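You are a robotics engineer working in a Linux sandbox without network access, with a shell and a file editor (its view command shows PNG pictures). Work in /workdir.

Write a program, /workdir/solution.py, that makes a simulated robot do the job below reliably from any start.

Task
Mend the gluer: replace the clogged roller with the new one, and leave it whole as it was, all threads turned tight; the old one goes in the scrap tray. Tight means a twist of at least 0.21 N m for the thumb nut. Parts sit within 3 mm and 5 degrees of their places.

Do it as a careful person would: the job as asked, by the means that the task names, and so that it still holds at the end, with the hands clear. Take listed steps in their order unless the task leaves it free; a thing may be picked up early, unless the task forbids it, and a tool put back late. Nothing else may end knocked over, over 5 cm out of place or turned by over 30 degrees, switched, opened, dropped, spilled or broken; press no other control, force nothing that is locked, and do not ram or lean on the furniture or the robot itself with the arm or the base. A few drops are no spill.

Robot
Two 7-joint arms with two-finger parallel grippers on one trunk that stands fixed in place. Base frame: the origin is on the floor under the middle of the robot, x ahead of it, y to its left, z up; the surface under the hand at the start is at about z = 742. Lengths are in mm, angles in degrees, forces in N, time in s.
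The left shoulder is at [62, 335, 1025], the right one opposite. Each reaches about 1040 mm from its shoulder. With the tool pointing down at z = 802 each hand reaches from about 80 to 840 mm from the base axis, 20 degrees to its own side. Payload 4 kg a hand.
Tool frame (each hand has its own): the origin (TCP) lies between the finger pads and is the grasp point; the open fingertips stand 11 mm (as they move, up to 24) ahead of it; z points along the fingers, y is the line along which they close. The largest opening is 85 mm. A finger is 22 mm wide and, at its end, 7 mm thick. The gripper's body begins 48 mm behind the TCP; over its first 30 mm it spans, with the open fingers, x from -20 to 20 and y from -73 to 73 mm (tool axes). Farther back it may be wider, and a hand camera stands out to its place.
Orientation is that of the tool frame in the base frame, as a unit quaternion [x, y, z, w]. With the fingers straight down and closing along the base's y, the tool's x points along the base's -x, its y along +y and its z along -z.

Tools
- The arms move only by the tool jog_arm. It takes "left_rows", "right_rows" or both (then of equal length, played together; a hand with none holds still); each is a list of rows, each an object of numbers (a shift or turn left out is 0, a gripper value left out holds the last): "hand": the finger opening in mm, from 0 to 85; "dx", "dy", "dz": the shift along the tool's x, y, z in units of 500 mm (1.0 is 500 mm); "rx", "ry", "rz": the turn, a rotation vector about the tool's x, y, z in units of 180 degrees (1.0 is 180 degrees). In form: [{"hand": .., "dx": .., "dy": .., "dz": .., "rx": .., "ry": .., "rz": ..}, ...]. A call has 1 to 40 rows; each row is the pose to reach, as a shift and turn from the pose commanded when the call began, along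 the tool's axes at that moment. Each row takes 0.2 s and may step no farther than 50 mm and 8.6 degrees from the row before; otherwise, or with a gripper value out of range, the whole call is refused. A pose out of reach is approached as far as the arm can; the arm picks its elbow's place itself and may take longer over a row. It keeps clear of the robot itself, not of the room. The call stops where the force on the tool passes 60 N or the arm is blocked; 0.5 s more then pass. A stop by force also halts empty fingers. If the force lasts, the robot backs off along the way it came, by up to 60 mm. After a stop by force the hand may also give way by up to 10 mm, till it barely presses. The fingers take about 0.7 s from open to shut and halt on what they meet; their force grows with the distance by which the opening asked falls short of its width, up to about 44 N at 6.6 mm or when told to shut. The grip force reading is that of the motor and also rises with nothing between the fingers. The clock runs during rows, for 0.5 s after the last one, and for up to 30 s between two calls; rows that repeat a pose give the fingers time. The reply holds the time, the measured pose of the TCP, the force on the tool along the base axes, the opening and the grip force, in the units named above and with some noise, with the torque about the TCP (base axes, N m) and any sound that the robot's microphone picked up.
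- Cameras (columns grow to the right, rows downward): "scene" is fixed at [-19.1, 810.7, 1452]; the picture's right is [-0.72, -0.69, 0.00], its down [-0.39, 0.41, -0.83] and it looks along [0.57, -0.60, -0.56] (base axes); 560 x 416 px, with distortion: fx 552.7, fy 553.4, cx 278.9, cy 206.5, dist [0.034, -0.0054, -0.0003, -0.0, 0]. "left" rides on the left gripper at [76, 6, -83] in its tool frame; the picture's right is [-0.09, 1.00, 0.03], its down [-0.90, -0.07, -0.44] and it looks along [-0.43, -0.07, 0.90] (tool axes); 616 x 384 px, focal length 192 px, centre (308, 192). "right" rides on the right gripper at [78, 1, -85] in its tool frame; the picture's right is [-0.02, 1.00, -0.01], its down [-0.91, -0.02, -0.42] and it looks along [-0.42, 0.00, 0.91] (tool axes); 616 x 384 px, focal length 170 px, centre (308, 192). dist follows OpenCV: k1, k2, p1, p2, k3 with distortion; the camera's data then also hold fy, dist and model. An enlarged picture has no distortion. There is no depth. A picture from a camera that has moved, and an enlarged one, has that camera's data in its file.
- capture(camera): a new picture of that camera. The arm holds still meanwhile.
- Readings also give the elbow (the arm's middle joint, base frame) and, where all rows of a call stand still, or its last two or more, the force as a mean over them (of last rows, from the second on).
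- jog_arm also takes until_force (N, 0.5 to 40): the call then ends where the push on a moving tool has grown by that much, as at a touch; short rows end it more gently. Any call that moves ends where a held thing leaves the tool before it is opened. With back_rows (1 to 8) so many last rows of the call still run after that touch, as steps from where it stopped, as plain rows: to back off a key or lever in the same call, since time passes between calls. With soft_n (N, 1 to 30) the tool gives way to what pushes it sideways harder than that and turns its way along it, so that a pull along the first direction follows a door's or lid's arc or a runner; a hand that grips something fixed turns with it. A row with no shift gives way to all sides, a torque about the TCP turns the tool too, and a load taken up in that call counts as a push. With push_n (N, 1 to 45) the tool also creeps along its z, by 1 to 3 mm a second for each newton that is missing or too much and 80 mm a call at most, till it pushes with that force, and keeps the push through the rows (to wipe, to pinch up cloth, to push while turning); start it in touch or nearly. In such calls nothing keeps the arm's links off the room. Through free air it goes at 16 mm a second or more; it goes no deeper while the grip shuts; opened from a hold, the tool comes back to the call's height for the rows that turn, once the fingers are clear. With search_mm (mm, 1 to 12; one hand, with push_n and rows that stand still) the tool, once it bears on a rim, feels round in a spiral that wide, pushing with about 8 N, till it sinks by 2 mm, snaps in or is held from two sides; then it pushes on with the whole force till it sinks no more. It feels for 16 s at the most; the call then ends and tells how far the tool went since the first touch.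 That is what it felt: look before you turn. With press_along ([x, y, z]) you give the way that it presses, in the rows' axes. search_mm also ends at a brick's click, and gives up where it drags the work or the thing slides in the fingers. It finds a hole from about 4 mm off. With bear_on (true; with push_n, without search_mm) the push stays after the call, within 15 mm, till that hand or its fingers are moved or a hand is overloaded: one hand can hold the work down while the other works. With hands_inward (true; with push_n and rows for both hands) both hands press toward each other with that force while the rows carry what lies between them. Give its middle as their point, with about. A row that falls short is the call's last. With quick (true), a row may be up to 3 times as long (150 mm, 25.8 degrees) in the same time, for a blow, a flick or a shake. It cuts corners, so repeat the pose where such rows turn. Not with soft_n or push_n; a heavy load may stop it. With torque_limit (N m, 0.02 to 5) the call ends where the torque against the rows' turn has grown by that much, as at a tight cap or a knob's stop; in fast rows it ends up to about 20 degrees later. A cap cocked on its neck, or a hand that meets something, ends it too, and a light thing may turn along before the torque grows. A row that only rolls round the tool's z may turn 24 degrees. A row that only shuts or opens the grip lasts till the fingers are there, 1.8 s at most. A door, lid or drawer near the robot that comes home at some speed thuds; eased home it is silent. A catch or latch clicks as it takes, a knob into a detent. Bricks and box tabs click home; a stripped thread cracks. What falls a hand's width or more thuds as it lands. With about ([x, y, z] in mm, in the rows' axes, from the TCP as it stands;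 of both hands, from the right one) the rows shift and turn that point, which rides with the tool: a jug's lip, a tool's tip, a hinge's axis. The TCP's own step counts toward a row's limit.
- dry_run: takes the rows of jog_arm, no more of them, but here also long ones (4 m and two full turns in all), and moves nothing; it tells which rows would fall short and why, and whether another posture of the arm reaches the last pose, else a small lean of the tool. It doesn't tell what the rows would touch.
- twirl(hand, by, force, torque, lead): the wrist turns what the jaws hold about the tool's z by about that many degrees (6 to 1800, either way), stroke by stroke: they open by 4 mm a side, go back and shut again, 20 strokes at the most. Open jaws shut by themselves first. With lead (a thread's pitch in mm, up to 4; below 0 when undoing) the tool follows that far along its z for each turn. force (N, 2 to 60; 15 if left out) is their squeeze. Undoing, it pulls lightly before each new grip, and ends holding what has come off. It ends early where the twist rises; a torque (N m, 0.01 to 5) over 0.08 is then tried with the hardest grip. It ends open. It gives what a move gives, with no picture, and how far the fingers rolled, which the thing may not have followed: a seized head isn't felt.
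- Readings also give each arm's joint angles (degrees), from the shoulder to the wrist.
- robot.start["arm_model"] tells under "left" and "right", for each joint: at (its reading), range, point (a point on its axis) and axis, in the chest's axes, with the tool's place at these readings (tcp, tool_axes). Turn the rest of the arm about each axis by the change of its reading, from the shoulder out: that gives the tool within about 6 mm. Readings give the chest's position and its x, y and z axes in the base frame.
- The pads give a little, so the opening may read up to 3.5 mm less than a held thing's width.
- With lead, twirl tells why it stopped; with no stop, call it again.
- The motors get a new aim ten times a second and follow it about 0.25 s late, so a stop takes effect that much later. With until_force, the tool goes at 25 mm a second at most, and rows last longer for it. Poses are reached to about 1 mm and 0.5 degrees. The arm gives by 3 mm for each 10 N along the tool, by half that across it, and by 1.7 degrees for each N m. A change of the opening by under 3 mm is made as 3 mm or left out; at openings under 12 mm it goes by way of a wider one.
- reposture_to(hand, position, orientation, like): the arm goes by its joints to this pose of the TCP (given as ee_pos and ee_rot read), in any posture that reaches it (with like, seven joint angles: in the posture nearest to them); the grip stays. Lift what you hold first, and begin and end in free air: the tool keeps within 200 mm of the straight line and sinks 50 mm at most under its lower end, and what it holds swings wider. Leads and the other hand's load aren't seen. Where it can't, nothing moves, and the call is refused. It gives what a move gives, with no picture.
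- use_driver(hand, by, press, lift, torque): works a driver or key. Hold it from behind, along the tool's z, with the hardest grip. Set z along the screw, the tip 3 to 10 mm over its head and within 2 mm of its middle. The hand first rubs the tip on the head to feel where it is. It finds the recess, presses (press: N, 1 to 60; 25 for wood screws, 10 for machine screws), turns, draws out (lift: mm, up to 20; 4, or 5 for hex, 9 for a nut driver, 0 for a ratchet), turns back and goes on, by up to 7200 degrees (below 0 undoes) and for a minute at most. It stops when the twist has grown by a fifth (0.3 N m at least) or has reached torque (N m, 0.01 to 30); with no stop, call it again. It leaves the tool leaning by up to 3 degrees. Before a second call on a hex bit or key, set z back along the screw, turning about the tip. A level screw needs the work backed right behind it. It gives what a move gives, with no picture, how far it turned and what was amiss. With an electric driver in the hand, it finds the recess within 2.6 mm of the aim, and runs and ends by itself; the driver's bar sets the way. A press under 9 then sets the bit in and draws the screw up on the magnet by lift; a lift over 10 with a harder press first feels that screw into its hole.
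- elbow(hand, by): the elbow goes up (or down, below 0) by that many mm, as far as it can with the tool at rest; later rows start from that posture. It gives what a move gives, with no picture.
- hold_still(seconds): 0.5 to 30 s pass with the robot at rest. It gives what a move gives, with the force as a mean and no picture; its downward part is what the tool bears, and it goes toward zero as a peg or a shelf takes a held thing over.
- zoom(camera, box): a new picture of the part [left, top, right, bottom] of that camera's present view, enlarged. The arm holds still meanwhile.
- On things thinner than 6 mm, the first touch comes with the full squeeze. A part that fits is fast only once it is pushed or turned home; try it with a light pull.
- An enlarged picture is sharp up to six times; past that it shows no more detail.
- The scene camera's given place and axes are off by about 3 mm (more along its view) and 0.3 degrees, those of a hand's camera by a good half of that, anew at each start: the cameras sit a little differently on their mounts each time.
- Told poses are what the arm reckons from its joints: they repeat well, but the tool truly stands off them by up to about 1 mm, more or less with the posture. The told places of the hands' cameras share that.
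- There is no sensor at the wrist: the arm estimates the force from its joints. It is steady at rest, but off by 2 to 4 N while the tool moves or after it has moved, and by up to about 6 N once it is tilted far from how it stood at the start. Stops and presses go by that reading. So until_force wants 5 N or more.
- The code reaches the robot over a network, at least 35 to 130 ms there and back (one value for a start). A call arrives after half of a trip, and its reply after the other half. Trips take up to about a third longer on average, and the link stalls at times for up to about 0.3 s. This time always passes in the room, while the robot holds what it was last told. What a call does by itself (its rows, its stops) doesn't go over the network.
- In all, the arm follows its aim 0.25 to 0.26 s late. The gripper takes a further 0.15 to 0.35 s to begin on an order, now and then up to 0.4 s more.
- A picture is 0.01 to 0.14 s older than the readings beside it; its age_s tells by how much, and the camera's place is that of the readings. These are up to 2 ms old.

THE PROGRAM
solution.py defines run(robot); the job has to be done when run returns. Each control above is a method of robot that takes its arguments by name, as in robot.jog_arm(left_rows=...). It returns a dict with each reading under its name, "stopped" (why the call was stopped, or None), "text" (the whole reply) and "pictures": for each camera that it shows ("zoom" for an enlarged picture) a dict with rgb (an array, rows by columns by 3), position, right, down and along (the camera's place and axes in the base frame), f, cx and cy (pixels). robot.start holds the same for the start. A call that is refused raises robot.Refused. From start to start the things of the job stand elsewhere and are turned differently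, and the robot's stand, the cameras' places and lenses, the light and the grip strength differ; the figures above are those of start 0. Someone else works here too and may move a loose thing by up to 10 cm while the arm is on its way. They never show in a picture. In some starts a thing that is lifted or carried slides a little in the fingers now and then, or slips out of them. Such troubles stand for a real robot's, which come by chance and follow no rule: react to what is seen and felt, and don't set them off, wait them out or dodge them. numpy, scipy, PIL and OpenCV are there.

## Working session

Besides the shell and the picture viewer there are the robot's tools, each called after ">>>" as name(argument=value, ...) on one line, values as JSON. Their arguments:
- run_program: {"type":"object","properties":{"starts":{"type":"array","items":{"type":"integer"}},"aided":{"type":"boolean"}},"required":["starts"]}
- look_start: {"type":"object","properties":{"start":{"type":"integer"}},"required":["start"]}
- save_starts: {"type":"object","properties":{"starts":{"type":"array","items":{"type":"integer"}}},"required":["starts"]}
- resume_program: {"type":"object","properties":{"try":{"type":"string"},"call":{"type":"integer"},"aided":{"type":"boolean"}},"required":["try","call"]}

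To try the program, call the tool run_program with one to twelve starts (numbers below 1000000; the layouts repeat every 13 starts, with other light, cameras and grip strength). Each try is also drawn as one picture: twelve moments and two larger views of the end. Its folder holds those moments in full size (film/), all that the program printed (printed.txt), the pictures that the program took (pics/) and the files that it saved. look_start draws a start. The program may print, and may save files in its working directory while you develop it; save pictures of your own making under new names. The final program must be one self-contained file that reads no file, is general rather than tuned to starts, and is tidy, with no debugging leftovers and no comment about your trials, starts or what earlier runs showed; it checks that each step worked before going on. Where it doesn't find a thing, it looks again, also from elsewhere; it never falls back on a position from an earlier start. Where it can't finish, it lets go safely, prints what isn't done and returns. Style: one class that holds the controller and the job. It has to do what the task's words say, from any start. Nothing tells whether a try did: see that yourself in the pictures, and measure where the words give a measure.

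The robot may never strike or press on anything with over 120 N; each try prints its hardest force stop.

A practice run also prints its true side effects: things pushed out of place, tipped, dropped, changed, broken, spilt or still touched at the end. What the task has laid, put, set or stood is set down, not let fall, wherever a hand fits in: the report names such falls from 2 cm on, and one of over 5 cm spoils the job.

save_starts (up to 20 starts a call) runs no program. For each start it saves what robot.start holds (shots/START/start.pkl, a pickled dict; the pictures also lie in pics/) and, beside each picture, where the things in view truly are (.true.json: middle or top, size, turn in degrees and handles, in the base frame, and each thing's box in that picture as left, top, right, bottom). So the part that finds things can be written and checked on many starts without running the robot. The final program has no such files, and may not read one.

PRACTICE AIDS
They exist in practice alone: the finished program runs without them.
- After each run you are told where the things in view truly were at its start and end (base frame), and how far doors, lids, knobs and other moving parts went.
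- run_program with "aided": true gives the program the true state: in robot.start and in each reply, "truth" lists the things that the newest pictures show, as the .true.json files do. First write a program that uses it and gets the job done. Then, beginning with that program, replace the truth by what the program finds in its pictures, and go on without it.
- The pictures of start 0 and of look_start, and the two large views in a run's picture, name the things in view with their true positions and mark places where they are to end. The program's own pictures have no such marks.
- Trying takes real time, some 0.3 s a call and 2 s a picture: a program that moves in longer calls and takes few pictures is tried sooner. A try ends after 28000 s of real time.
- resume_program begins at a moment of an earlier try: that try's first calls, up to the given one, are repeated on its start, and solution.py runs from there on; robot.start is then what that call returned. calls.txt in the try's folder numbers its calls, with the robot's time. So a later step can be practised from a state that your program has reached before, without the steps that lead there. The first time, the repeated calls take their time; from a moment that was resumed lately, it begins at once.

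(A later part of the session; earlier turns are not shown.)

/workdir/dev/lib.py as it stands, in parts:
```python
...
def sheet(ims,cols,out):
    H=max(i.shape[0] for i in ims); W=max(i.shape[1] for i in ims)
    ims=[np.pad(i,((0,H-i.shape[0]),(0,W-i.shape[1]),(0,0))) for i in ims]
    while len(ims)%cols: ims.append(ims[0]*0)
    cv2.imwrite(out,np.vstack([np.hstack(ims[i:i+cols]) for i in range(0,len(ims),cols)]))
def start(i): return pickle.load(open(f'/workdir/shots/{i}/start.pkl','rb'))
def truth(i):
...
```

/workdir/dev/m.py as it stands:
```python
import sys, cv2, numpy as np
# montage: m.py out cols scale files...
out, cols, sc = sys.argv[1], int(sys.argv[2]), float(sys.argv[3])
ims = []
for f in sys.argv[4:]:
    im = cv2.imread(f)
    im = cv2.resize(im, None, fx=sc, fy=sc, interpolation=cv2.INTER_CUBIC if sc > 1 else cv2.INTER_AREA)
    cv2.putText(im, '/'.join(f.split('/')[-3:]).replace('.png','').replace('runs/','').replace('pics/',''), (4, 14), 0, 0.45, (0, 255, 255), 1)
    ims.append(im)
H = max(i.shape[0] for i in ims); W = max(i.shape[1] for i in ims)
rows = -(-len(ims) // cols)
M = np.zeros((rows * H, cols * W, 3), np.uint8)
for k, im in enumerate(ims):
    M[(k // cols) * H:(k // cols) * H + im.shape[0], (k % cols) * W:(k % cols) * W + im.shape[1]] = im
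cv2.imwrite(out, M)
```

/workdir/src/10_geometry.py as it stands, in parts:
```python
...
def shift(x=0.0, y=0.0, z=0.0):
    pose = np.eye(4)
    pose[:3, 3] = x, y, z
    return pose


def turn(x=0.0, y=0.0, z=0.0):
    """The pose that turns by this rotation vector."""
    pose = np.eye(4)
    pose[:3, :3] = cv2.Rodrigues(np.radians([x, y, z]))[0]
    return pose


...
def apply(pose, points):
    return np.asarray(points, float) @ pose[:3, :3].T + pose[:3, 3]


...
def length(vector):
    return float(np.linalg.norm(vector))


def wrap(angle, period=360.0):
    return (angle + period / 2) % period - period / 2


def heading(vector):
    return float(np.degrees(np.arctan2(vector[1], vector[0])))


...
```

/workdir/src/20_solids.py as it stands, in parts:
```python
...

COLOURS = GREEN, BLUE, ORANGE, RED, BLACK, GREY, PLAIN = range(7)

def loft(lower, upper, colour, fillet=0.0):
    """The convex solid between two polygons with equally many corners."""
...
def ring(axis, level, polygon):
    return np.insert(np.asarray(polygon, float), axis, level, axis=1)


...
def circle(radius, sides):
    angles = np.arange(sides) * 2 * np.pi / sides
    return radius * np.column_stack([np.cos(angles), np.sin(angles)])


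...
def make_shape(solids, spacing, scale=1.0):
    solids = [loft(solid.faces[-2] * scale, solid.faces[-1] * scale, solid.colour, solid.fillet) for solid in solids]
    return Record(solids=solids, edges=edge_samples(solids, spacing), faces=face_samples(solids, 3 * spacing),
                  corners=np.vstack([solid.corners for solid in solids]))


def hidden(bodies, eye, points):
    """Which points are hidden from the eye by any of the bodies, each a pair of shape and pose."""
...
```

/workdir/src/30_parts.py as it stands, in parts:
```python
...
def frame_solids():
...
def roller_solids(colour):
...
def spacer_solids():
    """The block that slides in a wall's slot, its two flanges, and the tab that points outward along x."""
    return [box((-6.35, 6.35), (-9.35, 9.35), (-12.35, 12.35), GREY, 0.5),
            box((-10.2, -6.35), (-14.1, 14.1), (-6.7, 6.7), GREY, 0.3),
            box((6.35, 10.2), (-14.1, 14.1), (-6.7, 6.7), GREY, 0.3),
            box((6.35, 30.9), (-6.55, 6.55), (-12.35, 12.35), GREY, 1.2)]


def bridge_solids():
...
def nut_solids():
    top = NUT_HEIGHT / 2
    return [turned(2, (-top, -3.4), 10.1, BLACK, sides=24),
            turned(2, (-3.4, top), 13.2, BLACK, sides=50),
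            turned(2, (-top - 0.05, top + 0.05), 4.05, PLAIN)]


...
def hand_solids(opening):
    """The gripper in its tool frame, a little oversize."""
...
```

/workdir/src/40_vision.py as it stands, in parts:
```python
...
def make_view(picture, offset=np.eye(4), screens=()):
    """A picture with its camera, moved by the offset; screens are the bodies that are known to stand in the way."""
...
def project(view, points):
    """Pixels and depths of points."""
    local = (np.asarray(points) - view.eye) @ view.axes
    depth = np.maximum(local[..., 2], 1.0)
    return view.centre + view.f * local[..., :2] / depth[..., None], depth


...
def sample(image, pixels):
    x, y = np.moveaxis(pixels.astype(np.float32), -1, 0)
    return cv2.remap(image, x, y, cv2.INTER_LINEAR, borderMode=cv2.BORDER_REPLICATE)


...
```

```bash
cd /workdir && sed -i 's/^COLOURS = GREEN, BLUE, ORANGE, RED, BLACK, GREY, PLAIN = range(7)/GREEN, BLUE, ORANGE, RED, BLACK, GREY, WOOD, PLAIN = range(8)/' src/20_solids.py && cat > src/50_search.py <<'E'
# ---------------------------------------------------------------------------------------------- finding by colour

# The mean and scatter of each colour's tint: log red over green, log blue over green, log brightness over the bench's.
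TINTS = {GREEN: ((-0.12, -0.16, -0.55), (0.09, 0.10, 0.40)),
         BLUE: ((-0.22, 0.17, -0.70), (0.14, 0.13, 0.40)),
         ORANGE: ((0.17, -1.00, -0.20), (0.14, 0.35, 0.40)),
         RED: ((0.85, -0.20, -0.45), (0.20, 0.30, 0.50)),
         BLACK: ((0.02, -0.02, -1.10), (0.08, 0.10, 0.35)),
         GREY: ((0.03, -0.02, -0.05), (0.07, 0.09, 0.40))}


def grid_around(centre, radius, pitch):
    """A square of points in the horizontal plane through the centre, indexed by x and y."""
    steps = np.arange(-radius, radius + pitch / 2, pitch)
    return np.stack(np.meshgrid(steps, steps, 0.0, indexing="ij"), axis=-1)[:, :, 0] + centre


def uncovered(view, bodies):
    """The mask of the pixels that show none of these bodies."""
    mask = np.ones(view.rgb.shape[:2], np.float32)
    for shape, pose in bodies:
        for solid in shape.solids:
            pixels, depth = project(view, apply(pose, solid.corners))
            if depth.max() > 1:
                cv2.fillConvexPoly(mask, cv2.convexHull(np.clip(pixels, -3e4, 3e4).round().astype(np.int32)), 0)
    return cv2.erode(mask, None, borderValue=0)


def read_colours(view, centre, known=()):
    """Gives the view its cues: how surely each pixel has each colour. Most of what lies round the centre is bench."""
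    logs = np.log(view.smooth + 10)
    tint = np.dstack([logs[..., 0] - logs[..., 1], logs[..., 2] - logs[..., 1], logs.mean(2)])
    view.open = uncovered(view, [*view.screens, *known])
    pixels, _ = project(view, grid_around(centre, 260, 6))
    bench = sample(tint, pixels)[sample(view.open, pixels) == 1]
    bench = bench if len(bench) > 50 else tint[view.open == 1]
    mean, scatter = np.median(bench, axis=0), np.diag([0.04, 0.06, 0.25]) ** 2
    for _ in range(5):
        near = ((bench - mean) @ np.linalg.inv(scatter) * (bench - mean)).sum(1)
        core = bench[near <= max(6, np.percentile(near, 20))]
        mean, scatter = core.mean(0), np.cov(core.T) + np.diag([0.01, 0.015, 0.2]) ** 2
    view.oddness = np.sqrt(((tint - mean) @ np.linalg.inv(scatter) * (tint - mean)).sum(2)).astype(np.float32)
    view.tint = tint - np.float32([0, 0, mean[2]])
    odds = {colour: np.exp(-0.5 * (((view.tint - np.float32(usual)) / np.float32(spread)) ** 2).sum(2))
            for colour, (usual, spread) in TINTS.items()}
    odds[WOOD] = 6 * np.exp(-0.3 * view.oddness ** 2)
    total = sum(odds.values()) + 0.03
    view.cues = {colour: odds[colour] / total for colour in odds}
    return view


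def colour_at(views, colour, points):
    """How surely the views show that colour at a grid of points."""
    total, weight = 0.0, 0.2
    for view in views:
        pixels, _ = project(view, points)
        seen = sample(view.open, pixels)
        total, weight = total + seen * sample(view.cues[colour], pixels), weight + seen
    return total / weight


def search(shape, rest, views, centre, radius, yaws, count, pitch=4.0):
    """The likeliest poses of a shape that lies on the bench as rest says, by its colours and the wood around it."""
    points, colours = apply(rest, shape.faces[:, :3]), shape.faces[:, 6]
    on_top = (shape.faces[:, 3:6] @ rest[2, :3] > 0.3) & ~hidden([(shape, rest)], (0, 0, 1e4), points)
    footprint = apply(rest, shape.corners)[:, :2]
    hull = ConvexHull((footprint[:, None] + circle(16, 12)).reshape(-1, 2))
    border = np.vstack([np.linspace(a, b, 1 + int(length(a - b) / 12), endpoint=False)
                        for a, b in hull.points[hull.simplices]])
    points = np.vstack([points[on_top], ring(2, 0, border)])
    colours = np.r_[colours[on_top], [WOOD] * len(border)]
    levels, grid, maps = np.round(points[:, 2] / 12) * 12, grid_around(centre, radius, pitch), {}
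    half = int(np.linalg.norm(border, axis=1).max() / pitch) + 2
    scores = np.ones((len(yaws), *grid.shape[:2]), np.float32)
    for (index, yaw), colour in product(enumerate(yaws), set(colours)):
        cells, total = np.round(apply(turn(z=yaw), points)[:, :2] / pitch).astype(int) + half, 0.03
        for level in set(levels[colours == colour]):
            if (colour, level) not in maps:
                maps[colour, level] = colour_at(views, colour, grid + [0, 0, level])
            kernel = np.zeros((2 * half + 1,) * 2, np.float32)
            np.add.at(kernel, tuple(cells[(colours == colour) & (levels == level)].T), 1 / (colours == colour).sum())
            total = total + cv2.filter2D(maps[colour, level], -1, kernel, borderType=cv2.BORDER_CONSTANT)
        scores[index] *= total ** (0.5 if colour == WOOD else 1.0)
    best = scores.max(0)
    peaks = np.argwhere(best == ndimage.maximum_filter(best, 5))
    peaks = peaks[np.argsort(-best[tuple(peaks.T)])[:count]]
    return [shift(*grid[i, j]) @ turn(z=yaws[scores[:, i, j].argmax()]) @ rest for i, j in peaks]


E
cat >> dev/lib.py <<'E'
def tool_of(s,h):
    T=np.eye(4); T[:3,:3]=Rotation.from_quat(s[h+'_ee_rot']).as_matrix(); T[:3,3]=s[h+'_ee_pos']; return T
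def start_views(s,cams=('left','right','scene')):
    return [make_view(s['pictures'][h],screens=[(Record(solids=hand_solids(85)),tool_of(s,h))] if h!='scene' else []) for h in cams]
E
cat > dev/t1.py <<'E'
exec(open('dev/lib.py').read())
import time
def placed(solids,pose): return [loft(apply(pose,s.faces[-2]),apply(pose,s.faces[-1]),s.colour,s.fillet) for s in solids]
whole=frame_solids()+placed(roller_solids(PLAIN),shift(z=47.3))+placed(roller_solids(RED),shift(z=90.5))+placed(bridge_solids(),shift(z=100.5))
for a in (0,180): whole+=placed(spacer_solids(),turn(z=a)@shift(76.5,0,69.2))+placed(nut_solids(),turn(z=a)@shift(76.5,45.3,118))
W=make_shape(whole,4,1.05)
for i in range(40):
    s=start(i); T,G,sc=truth(i); t0=time.time()
    c=np.array([550,100,742.])
    vs=[read_colours(v,c) for v in start_views(s)]
    t1=time.time()
    P=search(W,np.eye(4),vs,c,700,np.arange(0,360,10),3,pitch=6)
    t2=time.time()
    out=[np.r_[(p[:2,3]-G[:2,3]),wrap(heading(p[:3,0])-heading(G[:3,0]))].round() for p in P[:1]]
    Ws=make_shape(whole,40,sc)
    vs=[read_colours(v,G[:3,3],[(Ws,G)]) for v in vs]
    R=make_shape(roller_solids(GREY),2,sc); n=T['new roller']
    P=search(R,shift(z=22*sc),vs,G[:3,3],550,np.arange(0,180,7.5),3)
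    print(i,out,[np.r_[p[:2,3]-n['centre'][:2],wrap(heading(p[:3,0])-n['yaw'],180)].round().tolist() for p in P],round(t1-t0,1),round(t2-t1,1))
E
python dev/t1.py
```

```text
0 [array([-1.,  1.,  0.])] [[230.0, 45.0, 82.0], [234.0, 149.0, 82.0], [230.0, 129.0, 82.0]] 0.2 1.0
1 [array([-8., -6., -1.])] [[1.0, -9.0, -4.0], [325.0, 391.0, -12.0], [445.0, 75.0, 86.0]] 0.2 1.0
2 [array([-5., -2.,  1.])] [[173.0, 29.0, 22.0], [173.0, 41.0, 14.0], [181.0, -115.0, 22.0]] 0.2 1.0
3 [array([-5.,  0., -4.])] [[0.0, 2.0, 0.0], [328.0, 206.0, -14.0], [332.0, 222.0, -22.0]] 0.1 1.0
4 [array([-11.,  23.,  -2.])] [[417.0, -655.0, 6.0], [429.0, -623.0, -24.0], [437.0, -635.0, -32.0]] 0.2 1.0
5 [array([-4.,  2., -1.])] [[138.0, 5.0, 20.0], [142.0, 21.0, 12.0], [146.0, 45.0, 4.0]] 0.2 1.0
6 [array([-9.,  4., -4.])] [[124.0, 164.0, 36.0], [128.0, 128.0, 29.0], [136.0, 216.0, -46.0]] 0.2 1.0
7 [array([ 6.,  3., -3.])] [[206.0, -66.0, 26.0], [198.0, -90.0, 18.0], [6.0, 6.0, 4.0]] 0.2 1.0
8 [array([-7.,  3.,  1.])] [[-2.0, -2.0, 2.0], [270.0, 170.0, -80.0], [270.0, 182.0, -88.0]] 0.1 1.0
9 [array([-2.,  1.,  4.])] [[135.0, 69.0, 81.0], [115.0, 121.0, 88.0], [103.0, 177.0, 58.0]] 0.2 1.0
10 [array([-6.,  4.,  2.])] [[231.0, 80.0, 68.0], [239.0, 120.0, 84.0], [243.0, 132.0, 84.0]] 0.2 1.0
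11 [array([-2., -3.,  2.])] [[-5.0, -1.0, 2.0], [303.0, 303.0, 62.0], [171.0, 379.0, -28.0]] 0.2 1.0
12 [array([-4.,  3., -4.])] [[105.0, 23.0, 6.0], [105.0, -5.0, 6.0], [105.0, -25.0, 6.0]] 0.2 1.0
13 [array([-1.,  1.,  0.])] [[234.0, 45.0, 82.0], [234.0, 57.0, 82.0], [-2.0, 1.0, 0.0]] 0.2 1.0
14 [array([-8.,  0., -1.])] [[1.0, -5.0, -4.0], [381.0, 247.0, 11.0], [389.0, 211.0, 11.0]] 0.1 1.0
15 [array([-5., -2.,  1.])] [[177.0, -103.0, 30.0], [173.0, 29.0, 22.0], [169.0, 45.0, 30.0]] 0.2 1.0
16 [array([-11.,   0.,  -4.])] [[0.0, -2.0, 0.0], [304.0, 14.0, 0.0], [316.0, 210.0, -30.0]] 0.2 1.0
17 [array([-17.,   5.,  -2.])] [[217.0, 173.0, 58.0], [221.0, 57.0, 58.0], [209.0, 185.0, 58.0]] 0.2 1.0
18 [array([ 2.,  2., -1.])] [[6.0, 5.0, 4.0], [190.0, -155.0, 42.0], [186.0, -143.0, 42.0]] 0.2 1.0
19 [array([-3., -2.,  6.])] [[0.0, 0.0, -1.0], [152.0, 16.0, 29.0], [152.0, -16.0, 29.0]] 0.2 1.0
20 [array([ 0., -3., -3.])] [[222.0, -46.0, 26.0], [230.0, -18.0, 26.0], [258.0, 82.0, 26.0]] 0.1 1.0
21 [array([-7., -3.,  1.])] [[266.0, 162.0, -72.0], [262.0, 198.0, -80.0], [282.0, 22.0, -65.0]] 0.2 1.0
22 [array([-14.,   1.,   4.])] [[135.0, 181.0, 74.0], [131.0, 221.0, 66.0], [-1.0, -3.0, -2.0]] 0.2 1.0
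23 [array([-6., -2.,  2.])] [[239.0, 132.0, 84.0], [235.0, 116.0, 84.0], [231.0, 96.0, 84.0]] 0.2 0.9
24 [array([4., 3., 2.])] [[-1.0, 3.0, -6.0], [279.0, 291.0, 62.0], [91.0, 491.0, -28.0]] 0.2 1.0
25 [array([-4.,  3., -4.])] [[109.0, -149.0, 81.0], [153.0, -157.0, 88.0], [109.0, -29.0, -2.0]] 0.1 1.0
26 [array([-1.,  1.,  0.])] [[2.0, 1.0, 0.0], [-162.0, 349.0, 0.0], [314.0, -103.0, 0.0]] 0.1 1.0
27 [array([-2.,  0., -1.])] [[-3.0, -1.0, -4.0], [393.0, 239.0, 11.0], [397.0, 219.0, 11.0]] 0.1 1.0
28 [array([-5., -2.,  1.])] [[177.0, -111.0, 37.0], [173.0, -99.0, 37.0], [165.0, -19.0, 22.0]] 0.1 1.0
29 [array([-5.,  0., -4.])] [[0.0, 2.0, 0.0], [320.0, 194.0, -7.0], [332.0, 214.0, -14.0]] 0.2 1.0
30 [array([-5., -7., -2.])] [[-3.0, -7.0, -2.0], [201.0, 197.0, 20.0], [205.0, 213.0, 6.0]] 0.1 0.9
31 [array([ 2.,  2., -1.])] [[138.0, -11.0, 27.0], [154.0, -75.0, 42.0], [162.0, -111.0, 50.0]] 0.1 1.0
32 [array([ 3.,  4., -4.])] [[156.0, 144.0, 29.0], [156.0, 160.0, 44.0], [228.0, -144.0, -61.0]] 0.2 1.0
33 [array([ 0.,  3., -3.])] [[194.0, -82.0, 18.0], [198.0, -58.0, 34.0], [202.0, -46.0, 34.0]] 0.1 0.9
34 [array([-7.,  3.,  1.])] [[270.0, 162.0, -72.0], [270.0, 178.0, -72.0], [-6.0, -2.0, 2.0]] 0.1 1.0
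35 [array([-8.,  1.,  4.])] [[-1.0, -3.0, -2.0], [131.0, 73.0, 66.0], [111.0, 149.0, 88.0]] 0.1 0.9
36 [array([-12.,  -8.,   2.])] [[231.0, 80.0, 76.0], [243.0, 124.0, 84.0], [239.0, 112.0, 76.0]] 0.1 0.9
37 [array([ 4., -3.,  2.])] [[-5.0, -1.0, 2.0], [271.0, 283.0, 54.0], [303.0, 303.0, 62.0]] 0.1 0.9
38 [array([-4.,  3., -4.])] [[109.0, 119.0, 6.0], [113.0, 95.0, 6.0], [113.0, 159.0, -2.0]] 0.1 0.9
39 [array([-1.,  1.,  0.])] [[2.0, 1.0, 0.0], [238.0, 53.0, 82.0], [238.0, 33.0, 82.0]] 0.1 0.9
```

```bash
cd /workdir && python - <<'E'
s=open('src/50_search.py').read()
i=s.index('def search(')
s=s[:i]+'''def search(shape, rest, views, centre, radius, yaws, count, pitch=4.0):
    """The likeliest poses of a shape that lies on the bench as rest says: its colours are there, and end there."""
    points, colours = apply(rest, shape.faces[:, :3]), shape.faces[:, 6].astype(int)
    on_top = (shape.faces[:, 3:6] @ rest[2, :3] > 0.3) & ~hidden([(shape, rest)], (0, 0, 1e4), points)
    patches = [(points[on_top & (colours == colour)], colour, True) for colour in set(colours[on_top])]
    hull = ConvexHull((apply(rest, shape.corners)[:, None, :2] + circle(16, 12)).reshape(-1, 2))
    border = ring(2, rest[2, 3], np.vstack([np.linspace(a, b, 1 + int(length(a - b) / 6), endpoint=False)
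                                            for a, b in hull.points[hull.simplices]]))
    sides = ((border[:, :2] / np.ptp(border[:, :2], axis=0)) @ circle(1, 4).T).argmax(1)
    patches += [(border[sides == side], np.bincount(colours).argmax(), False) for side in range(4)]
    grid, maps = grid_around(centre, radius, pitch), {}
    half = int(np.linalg.norm(border[:, :2], axis=1).max() / pitch) + 2
    scores = np.ones((len(yaws), *grid.shape[:2]), np.float32)
    for (index, yaw), (patch, colour, wanted) in product(enumerate(yaws), patches):
        cells = np.round(apply(turn(z=yaw), patch)[:, :2] / pitch).astype(int) + half
        levels, share = np.round(patch[:, 2] / 12) * 12, 0.0
        for level in set(levels):
            if (colour, level) not in maps:
                maps[colour, level] = colour_at(views, colour, grid + [0, 0, level])
            kernel = np.zeros((2 * half + 1,) * 2, np.float32)
            np.add.at(kernel, tuple(cells[levels == level].T), 1 / len(cells))
            share = share + cv2.filter2D(maps[colour, level], -1, kernel, borderType=cv2.BORDER_REPLICATE)
        scores[index] *= 0.03 + (share if wanted else 1 - share)
    best = scores.max(0)
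    peaks = np.argwhere(best == ndimage.maximum_filter(best, 9))
    peaks = peaks[np.argsort(-best[tuple(peaks.T)])[:count]]
    return [shift(*grid[i, j]) @ turn(z=yaws[scores[:, i, j].argmax()]) @ rest for i, j in peaks]


'''
open('src/50_search.py','w').write(s)
s=open('dev/t1.py').read()
s=s.replace("np.arange(0,180,7.5),3)","np.arange(0,180,7.5),8)")
s=s[:s.index('    print(i,out')]+'''    fs=[fit(R,p,vs,[8,8,4,0,6,8],10,[(Ws,G)]) for p in P]
    print(i,out,[('*' if length(p[:2,3]-n['centre'][:2])<15 else '')+'%.2f'%f for p,f in fs],round(time.time()-t2,1))
'''
open('dev/t1.py','w').write(s)
E
python dev/t1.py
```

```text
0 [array([-1.,  1.,  0.])] ['*0.52', '0.27', '0.13', '0.12', '0.45', '0.15', '0.16', '0.29'] 2.2
1 [array([-8., -6., -1.])] ['*0.51', '0.28', '0.19', '0.16', '0.20', '0.19', '0.13', '0.17'] 2.4
2 [array([-5., -2.,  1.])] ['*0.52', '0.20', '0.31', '0.14', '0.13', '0.31', '0.14', '0.17'] 2.5
3 [array([-5.,  0., -4.])] ['*0.55', '0.31', '0.24', '0.34', '0.27', '0.15', '0.18', '0.23'] 2.1
4 [array([-11.,  11.,  -2.])] ['*0.50', '0.10', '0.30', '0.23', '0.44', '0.36', '0.37', '0.31'] 2.6
5 [array([-4.,  2., -1.])] ['*0.50', '0.45', '0.11', '0.32', '0.11', '0.48', '0.18', '0.20'] 2.7
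6 [array([-9.,  4., -4.])] ['*0.47', '0.30', '0.32', '0.30', '0.28', '0.11', '0.36', '0.32'] 2.6
7 [array([ 0.,  3., -3.])] ['*0.50', '0.34', '0.29', '0.20', '0.18', '0.24', '0.23', '0.22'] 2.7
8 [array([-7.,  3.,  1.])] ['*0.48', '0.32', '0.22', '0.13', '0.14', '0.15', '0.28', '0.26'] 2.5
9 [array([-2.,  1.,  4.])] ['*0.51', '0.25', '0.32', '0.19', '0.05', '0.05', '0.12', '0.29'] 2.7
10 [array([-6.,  4.,  2.])] ['*0.44', '0.25', '0.29', '0.14', '0.25', '0.23', '0.23', '0.28'] 2.4
11 [array([-2., -3.,  2.])] ['*0.48', '0.12', '0.25', '0.37', '0.20', '0.19', '0.18', '0.34'] 2.6
12 [array([-4.,  3., -4.])] ['*0.51', '0.18', '0.14', '0.24', '0.31', '0.18', '0.30', '0.18'] 2.2
13 [array([-1.,  1.,  0.])] ['*0.46', '0.21', '0.23', '0.17', '0.37', '0.14', '0.32', '0.27'] 2.2
14 [array([-8.,  0., -1.])] ['*0.64', '0.40', '0.27', '0.17', '0.19', '0.26', '0.19', '0.37'] 2.4
15 [array([-5., -2.,  1.])] ['*0.40', '0.19', '0.23', '0.30', '0.11', '0.16', '0.13', '0.11'] 2.5
16 [array([-11.,   0.,  -4.])] ['*0.43', '0.31', '0.26', '0.28', '0.22', '0.31', '0.10', '0.37'] 2.2
17 [array([-17.,   5.,  -2.])] ['*0.52', '0.24', '0.38', '0.20', '0.35', '0.20', '0.17', '0.23'] 2.6
18 [array([ 2.,  2., -1.])] ['0.30', '0.20', '*0.52', '0.26', '0.14', '0.13', '0.24', '0.24'] 2.5
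19 [array([-3., -2.,  6.])] ['*0.59', '0.31', '0.34', '0.19', '0.26', '0.29', '0.17', '0.19'] 2.6
20 [array([ 0., -3., -3.])] ['*0.48', '0.23', '0.24', '0.15', '0.41', '0.15', '0.33', '0.20'] 2.7
21 [array([-7., -3.,  1.])] ['*0.38', '0.29', '0.26', '0.30', '0.22', '0.27', '0.38', '0.21'] 2.4
22 [array([-8.,  1.,  4.])] ['*0.65', '0.09', '0.19', '0.25', '0.17', '0.11', '0.21', '0.18'] 2.4
23 [array([-6., -2.,  2.])] ['*0.47', '0.29', '0.48', '0.32', '0.19', '0.15', '0.14', '0.16'] 2.3
24 [array([4., 3., 2.])] ['*0.54', '0.28', '0.19', '0.15', '0.16', '0.08', '0.16', '0.12'] 2.6
25 [array([-4.,  3., -4.])] ['0.24', '0.28', '0.15', '*0.45', '0.12', '0.16', '0.10', '0.25'] 2.3
26 [array([-1.,  1.,  0.])] ['*0.51', '0.28', '0.19', '0.26', '0.28', '0.18', '0.44', '0.22'] 2.3
27 [array([-2.,  0., -1.])] ['*0.46', '0.35', '0.23', '0.28', '0.19', '0.11', '0.16', '0.13'] 2.3
28 [array([-5., -2.,  1.])] ['*0.58', '0.28', '0.21', '0.29', '0.17', '0.23', '0.17', '0.37'] 2.5
29 [array([-5.,  0., -4.])] ['*0.47', '0.31', '0.27', '0.24', '0.32', '0.08', '0.14', '0.15'] 2.2
30 [array([-5., -7., -2.])] ['*0.50', '0.24', '0.34', '0.35', '0.23', '0.21', '0.29', '0.29'] 2.6
31 [array([ 2.,  2., -1.])] ['*0.48', '0.23', '0.08', '0.18', '0.10', '0.13', '0.14', '0.15'] 2.5
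32 [array([ 3.,  4., -4.])] ['*0.55', '0.33', '0.32', '0.40', '0.37', '0.27', '0.13', '0.19'] 2.6
33 [array([ 0.,  3., -3.])] ['0.39', '0.23', '0.19', '0.21', '0.24', '0.09', '0.21', '0.42'] 2.5
34 [array([-7.,  3.,  1.])] ['*0.56', '0.23', '0.25', '0.19', '0.18', '0.17', '0.19', '0.13'] 2.5
35 [array([-8.,  1.,  4.])] ['*0.58', '0.26', '0.37', '0.34', '0.10', '0.11', '0.19', '0.28'] 2.8
36 [array([-12.,  -8.,   2.])] ['*0.43', '0.22', '0.12', '0.30', '0.25', '0.16', '0.06', '0.30'] 2.2
37 [array([ 4., -3.,  2.])] ['*0.55', '0.26', '0.18', '0.11', '0.12', '0.34', '0.10', '0.17'] 2.6
38 [array([-4.,  3., -4.])] ['*0.54', '0.32', '0.12', '0.30', '0.17', '0.22', '0.21', '0.24'] 2.3
39 [array([-1.,  1.,  0.])] ['*0.50', '0.40', '0.22', '0.25', '0.27', '0.29', '0.23', '0.19'] 2.3
```

```bash
cd /workdir && cat > dev/t2.py <<'E'
exec(open('dev/t1.py').read().split('for i in range(40)')[0])
ims=[]
for i in map(int,sys.argv[1:]):
    s=start(i); T,G,sc=truth(i)
    Ws=make_shape(whole,40,sc)
    vs=[read_colours(v,G[:3,3],[(Ws,G)]) for v in start_views(s,('left','right'))]
    for v in vs[:1]:
        logs=np.log(v.smooth+10)
        g=np.sqrt((cv2.Sobel(logs,-1,1,0)**2+cv2.Sobel(logs,-1,0,1)**2).sum(2))/8
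        ims.append(v.rgb[:260,:,::-1].copy())
        ims.append(np.dstack([np.clip(v.oddness*50,0,255),255*(v.oddness>3.5),np.clip(g*3000,0,255)]).astype(np.uint8)[:260])
sheet([cv2.resize(i,None,fx=.78,fy=.78,interpolation=cv2.INTER_AREA) for i in ims],4,'v/a.png')
E
python dev/t2.py 1 3 5 7 8 10 12 14 21 23 27 34
```

```text
(no output)
```

View /workdir/v/a.png

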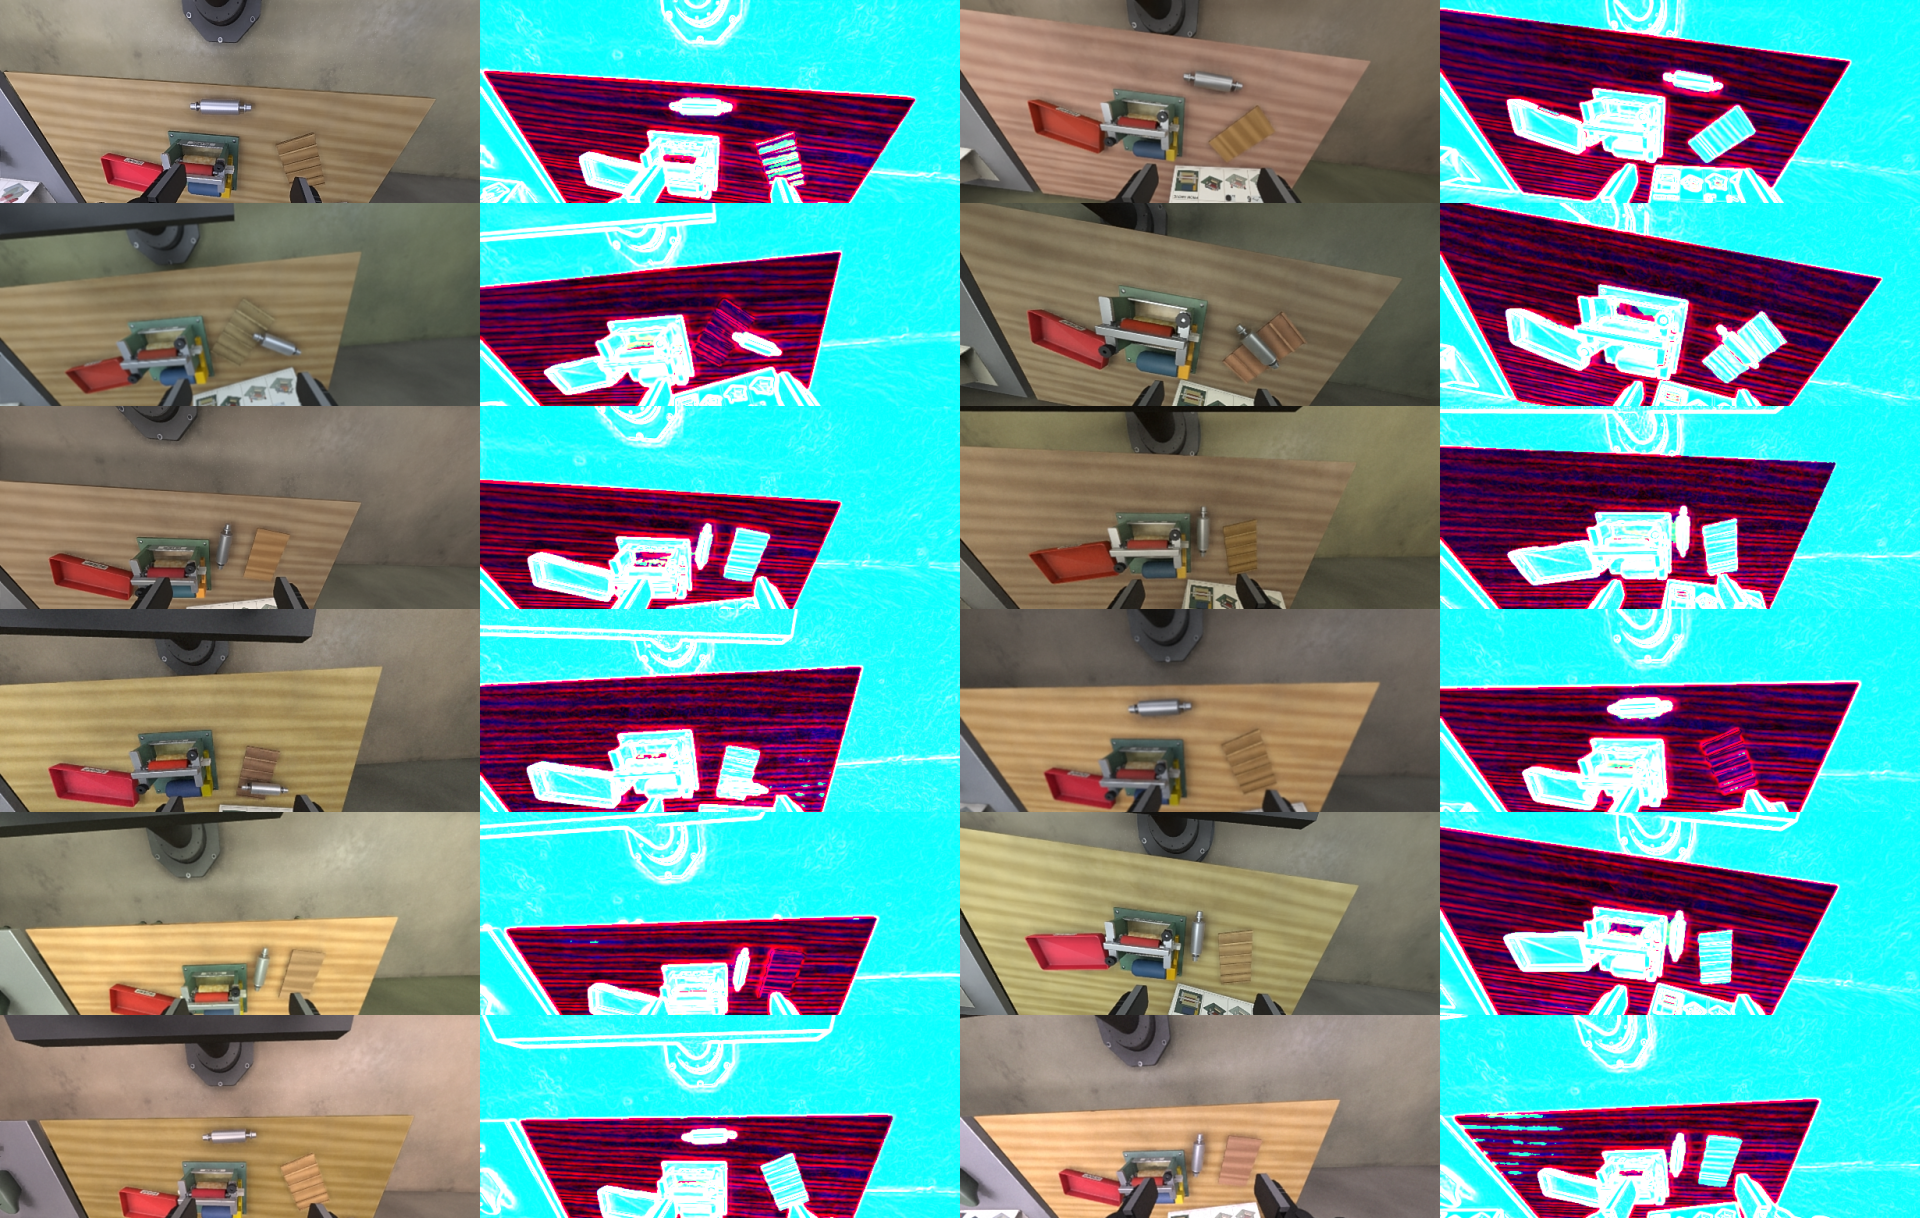

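```bash
cd /workdir && python dev/m.py v/a.png 3 1 runs/006_start0/{tray,nr,nr2,cr_g,cr_l,s1_l,s2_a,s2_l}.png runs/005_start0/{br_g,br_l,pr_g,nut_t}.png; python - <<'E'
exec(open('dev/lib.py').read())
for i in range(13):
    T,G,sc=truth(i)
    if 'scrap tray' in T: print(i,round(sc,3),T['scrap tray'])
E
```

```text
0 0.999 {'name': 'scrap tray', 'centre': [522.0, -133.0, 761.0], 'size': [231.0, 129.0, 38.0], 'yaw': -101.0, 'tilt': 0, 'foot_top_z': [742.0, 780.0], 'box': [338, 166, 451, 227]}
1 1.008 {'name': 'scrap tray', 'centre': [717.0, -172.0, 764.0], 'size': [222.0, 130.0, 35.0], 'yaw': -99.0, 'tilt': 0, 'foot_top_z': [746.0, 781.0], 'box': [372, 132, 460, 192]}
2 1.052 {'name': 'scrap tray', 'centre': [633.0, -402.0, 751.0], 'size': [226.0, 122.0, 37.0], 'yaw': -72.0, 'tilt': 0, 'foot_top_z': [732.0, 769.0]}
3 0.99 {'name': 'scrap tray', 'centre': [543.0, -184.0, 759.0], 'size': [224.0, 124.0, 32.0], 'yaw': -111.0, 'tilt': 0, 'foot_top_z': [742.0, 775.0], 'box': [333, 165, 439, 219]}
4 1.016 {'name': 'scrap tray', 'centre': [694.0, -273.0, 750.0], 'size': [242.0, 119.0, 37.0], 'yaw': -92.0, 'tilt': 0, 'foot_top_z': [731.0, 768.0], 'box': [306, 147, 341, 187]}
5 1.102 {'name': 'scrap tray', 'centre': [616.0, -89.0, 763.0], 'size': [225.0, 117.0, 33.0], 'yaw': -80.0, 'tilt': 0, 'foot_top_z': [747.0, 780.0], 'box': [323, 125, 403, 190]}
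7 1.146 {'name': 'scrap tray', 'centre': [583.0, 90.0, 759.0], 'size': [241.0, 121.0, 37.0], 'yaw': -113.0, 'tilt': 0, 'foot_top_z': [741.0, 778.0], 'box': [330, 135, 433, 190]}
10 0.99 {'name': 'scrap tray', 'centre': [566.0, -232.0, 757.0], 'size': [240.0, 122.0, 35.0], 'yaw': -84.0, 'tilt': 0, 'foot_top_z': [739.0, 774.0], 'box': [304, 152, 361, 199]}
12 0.978 {'name': 'scrap tray', 'centre': [594.0, -195.0, 768.0], 'size': [243.0, 119.0, 37.0], 'yaw': -100.0, 'tilt': 0, 'foot_top_z': [750.0, 787.0], 'box': [376, 201, 509, 304]}
```

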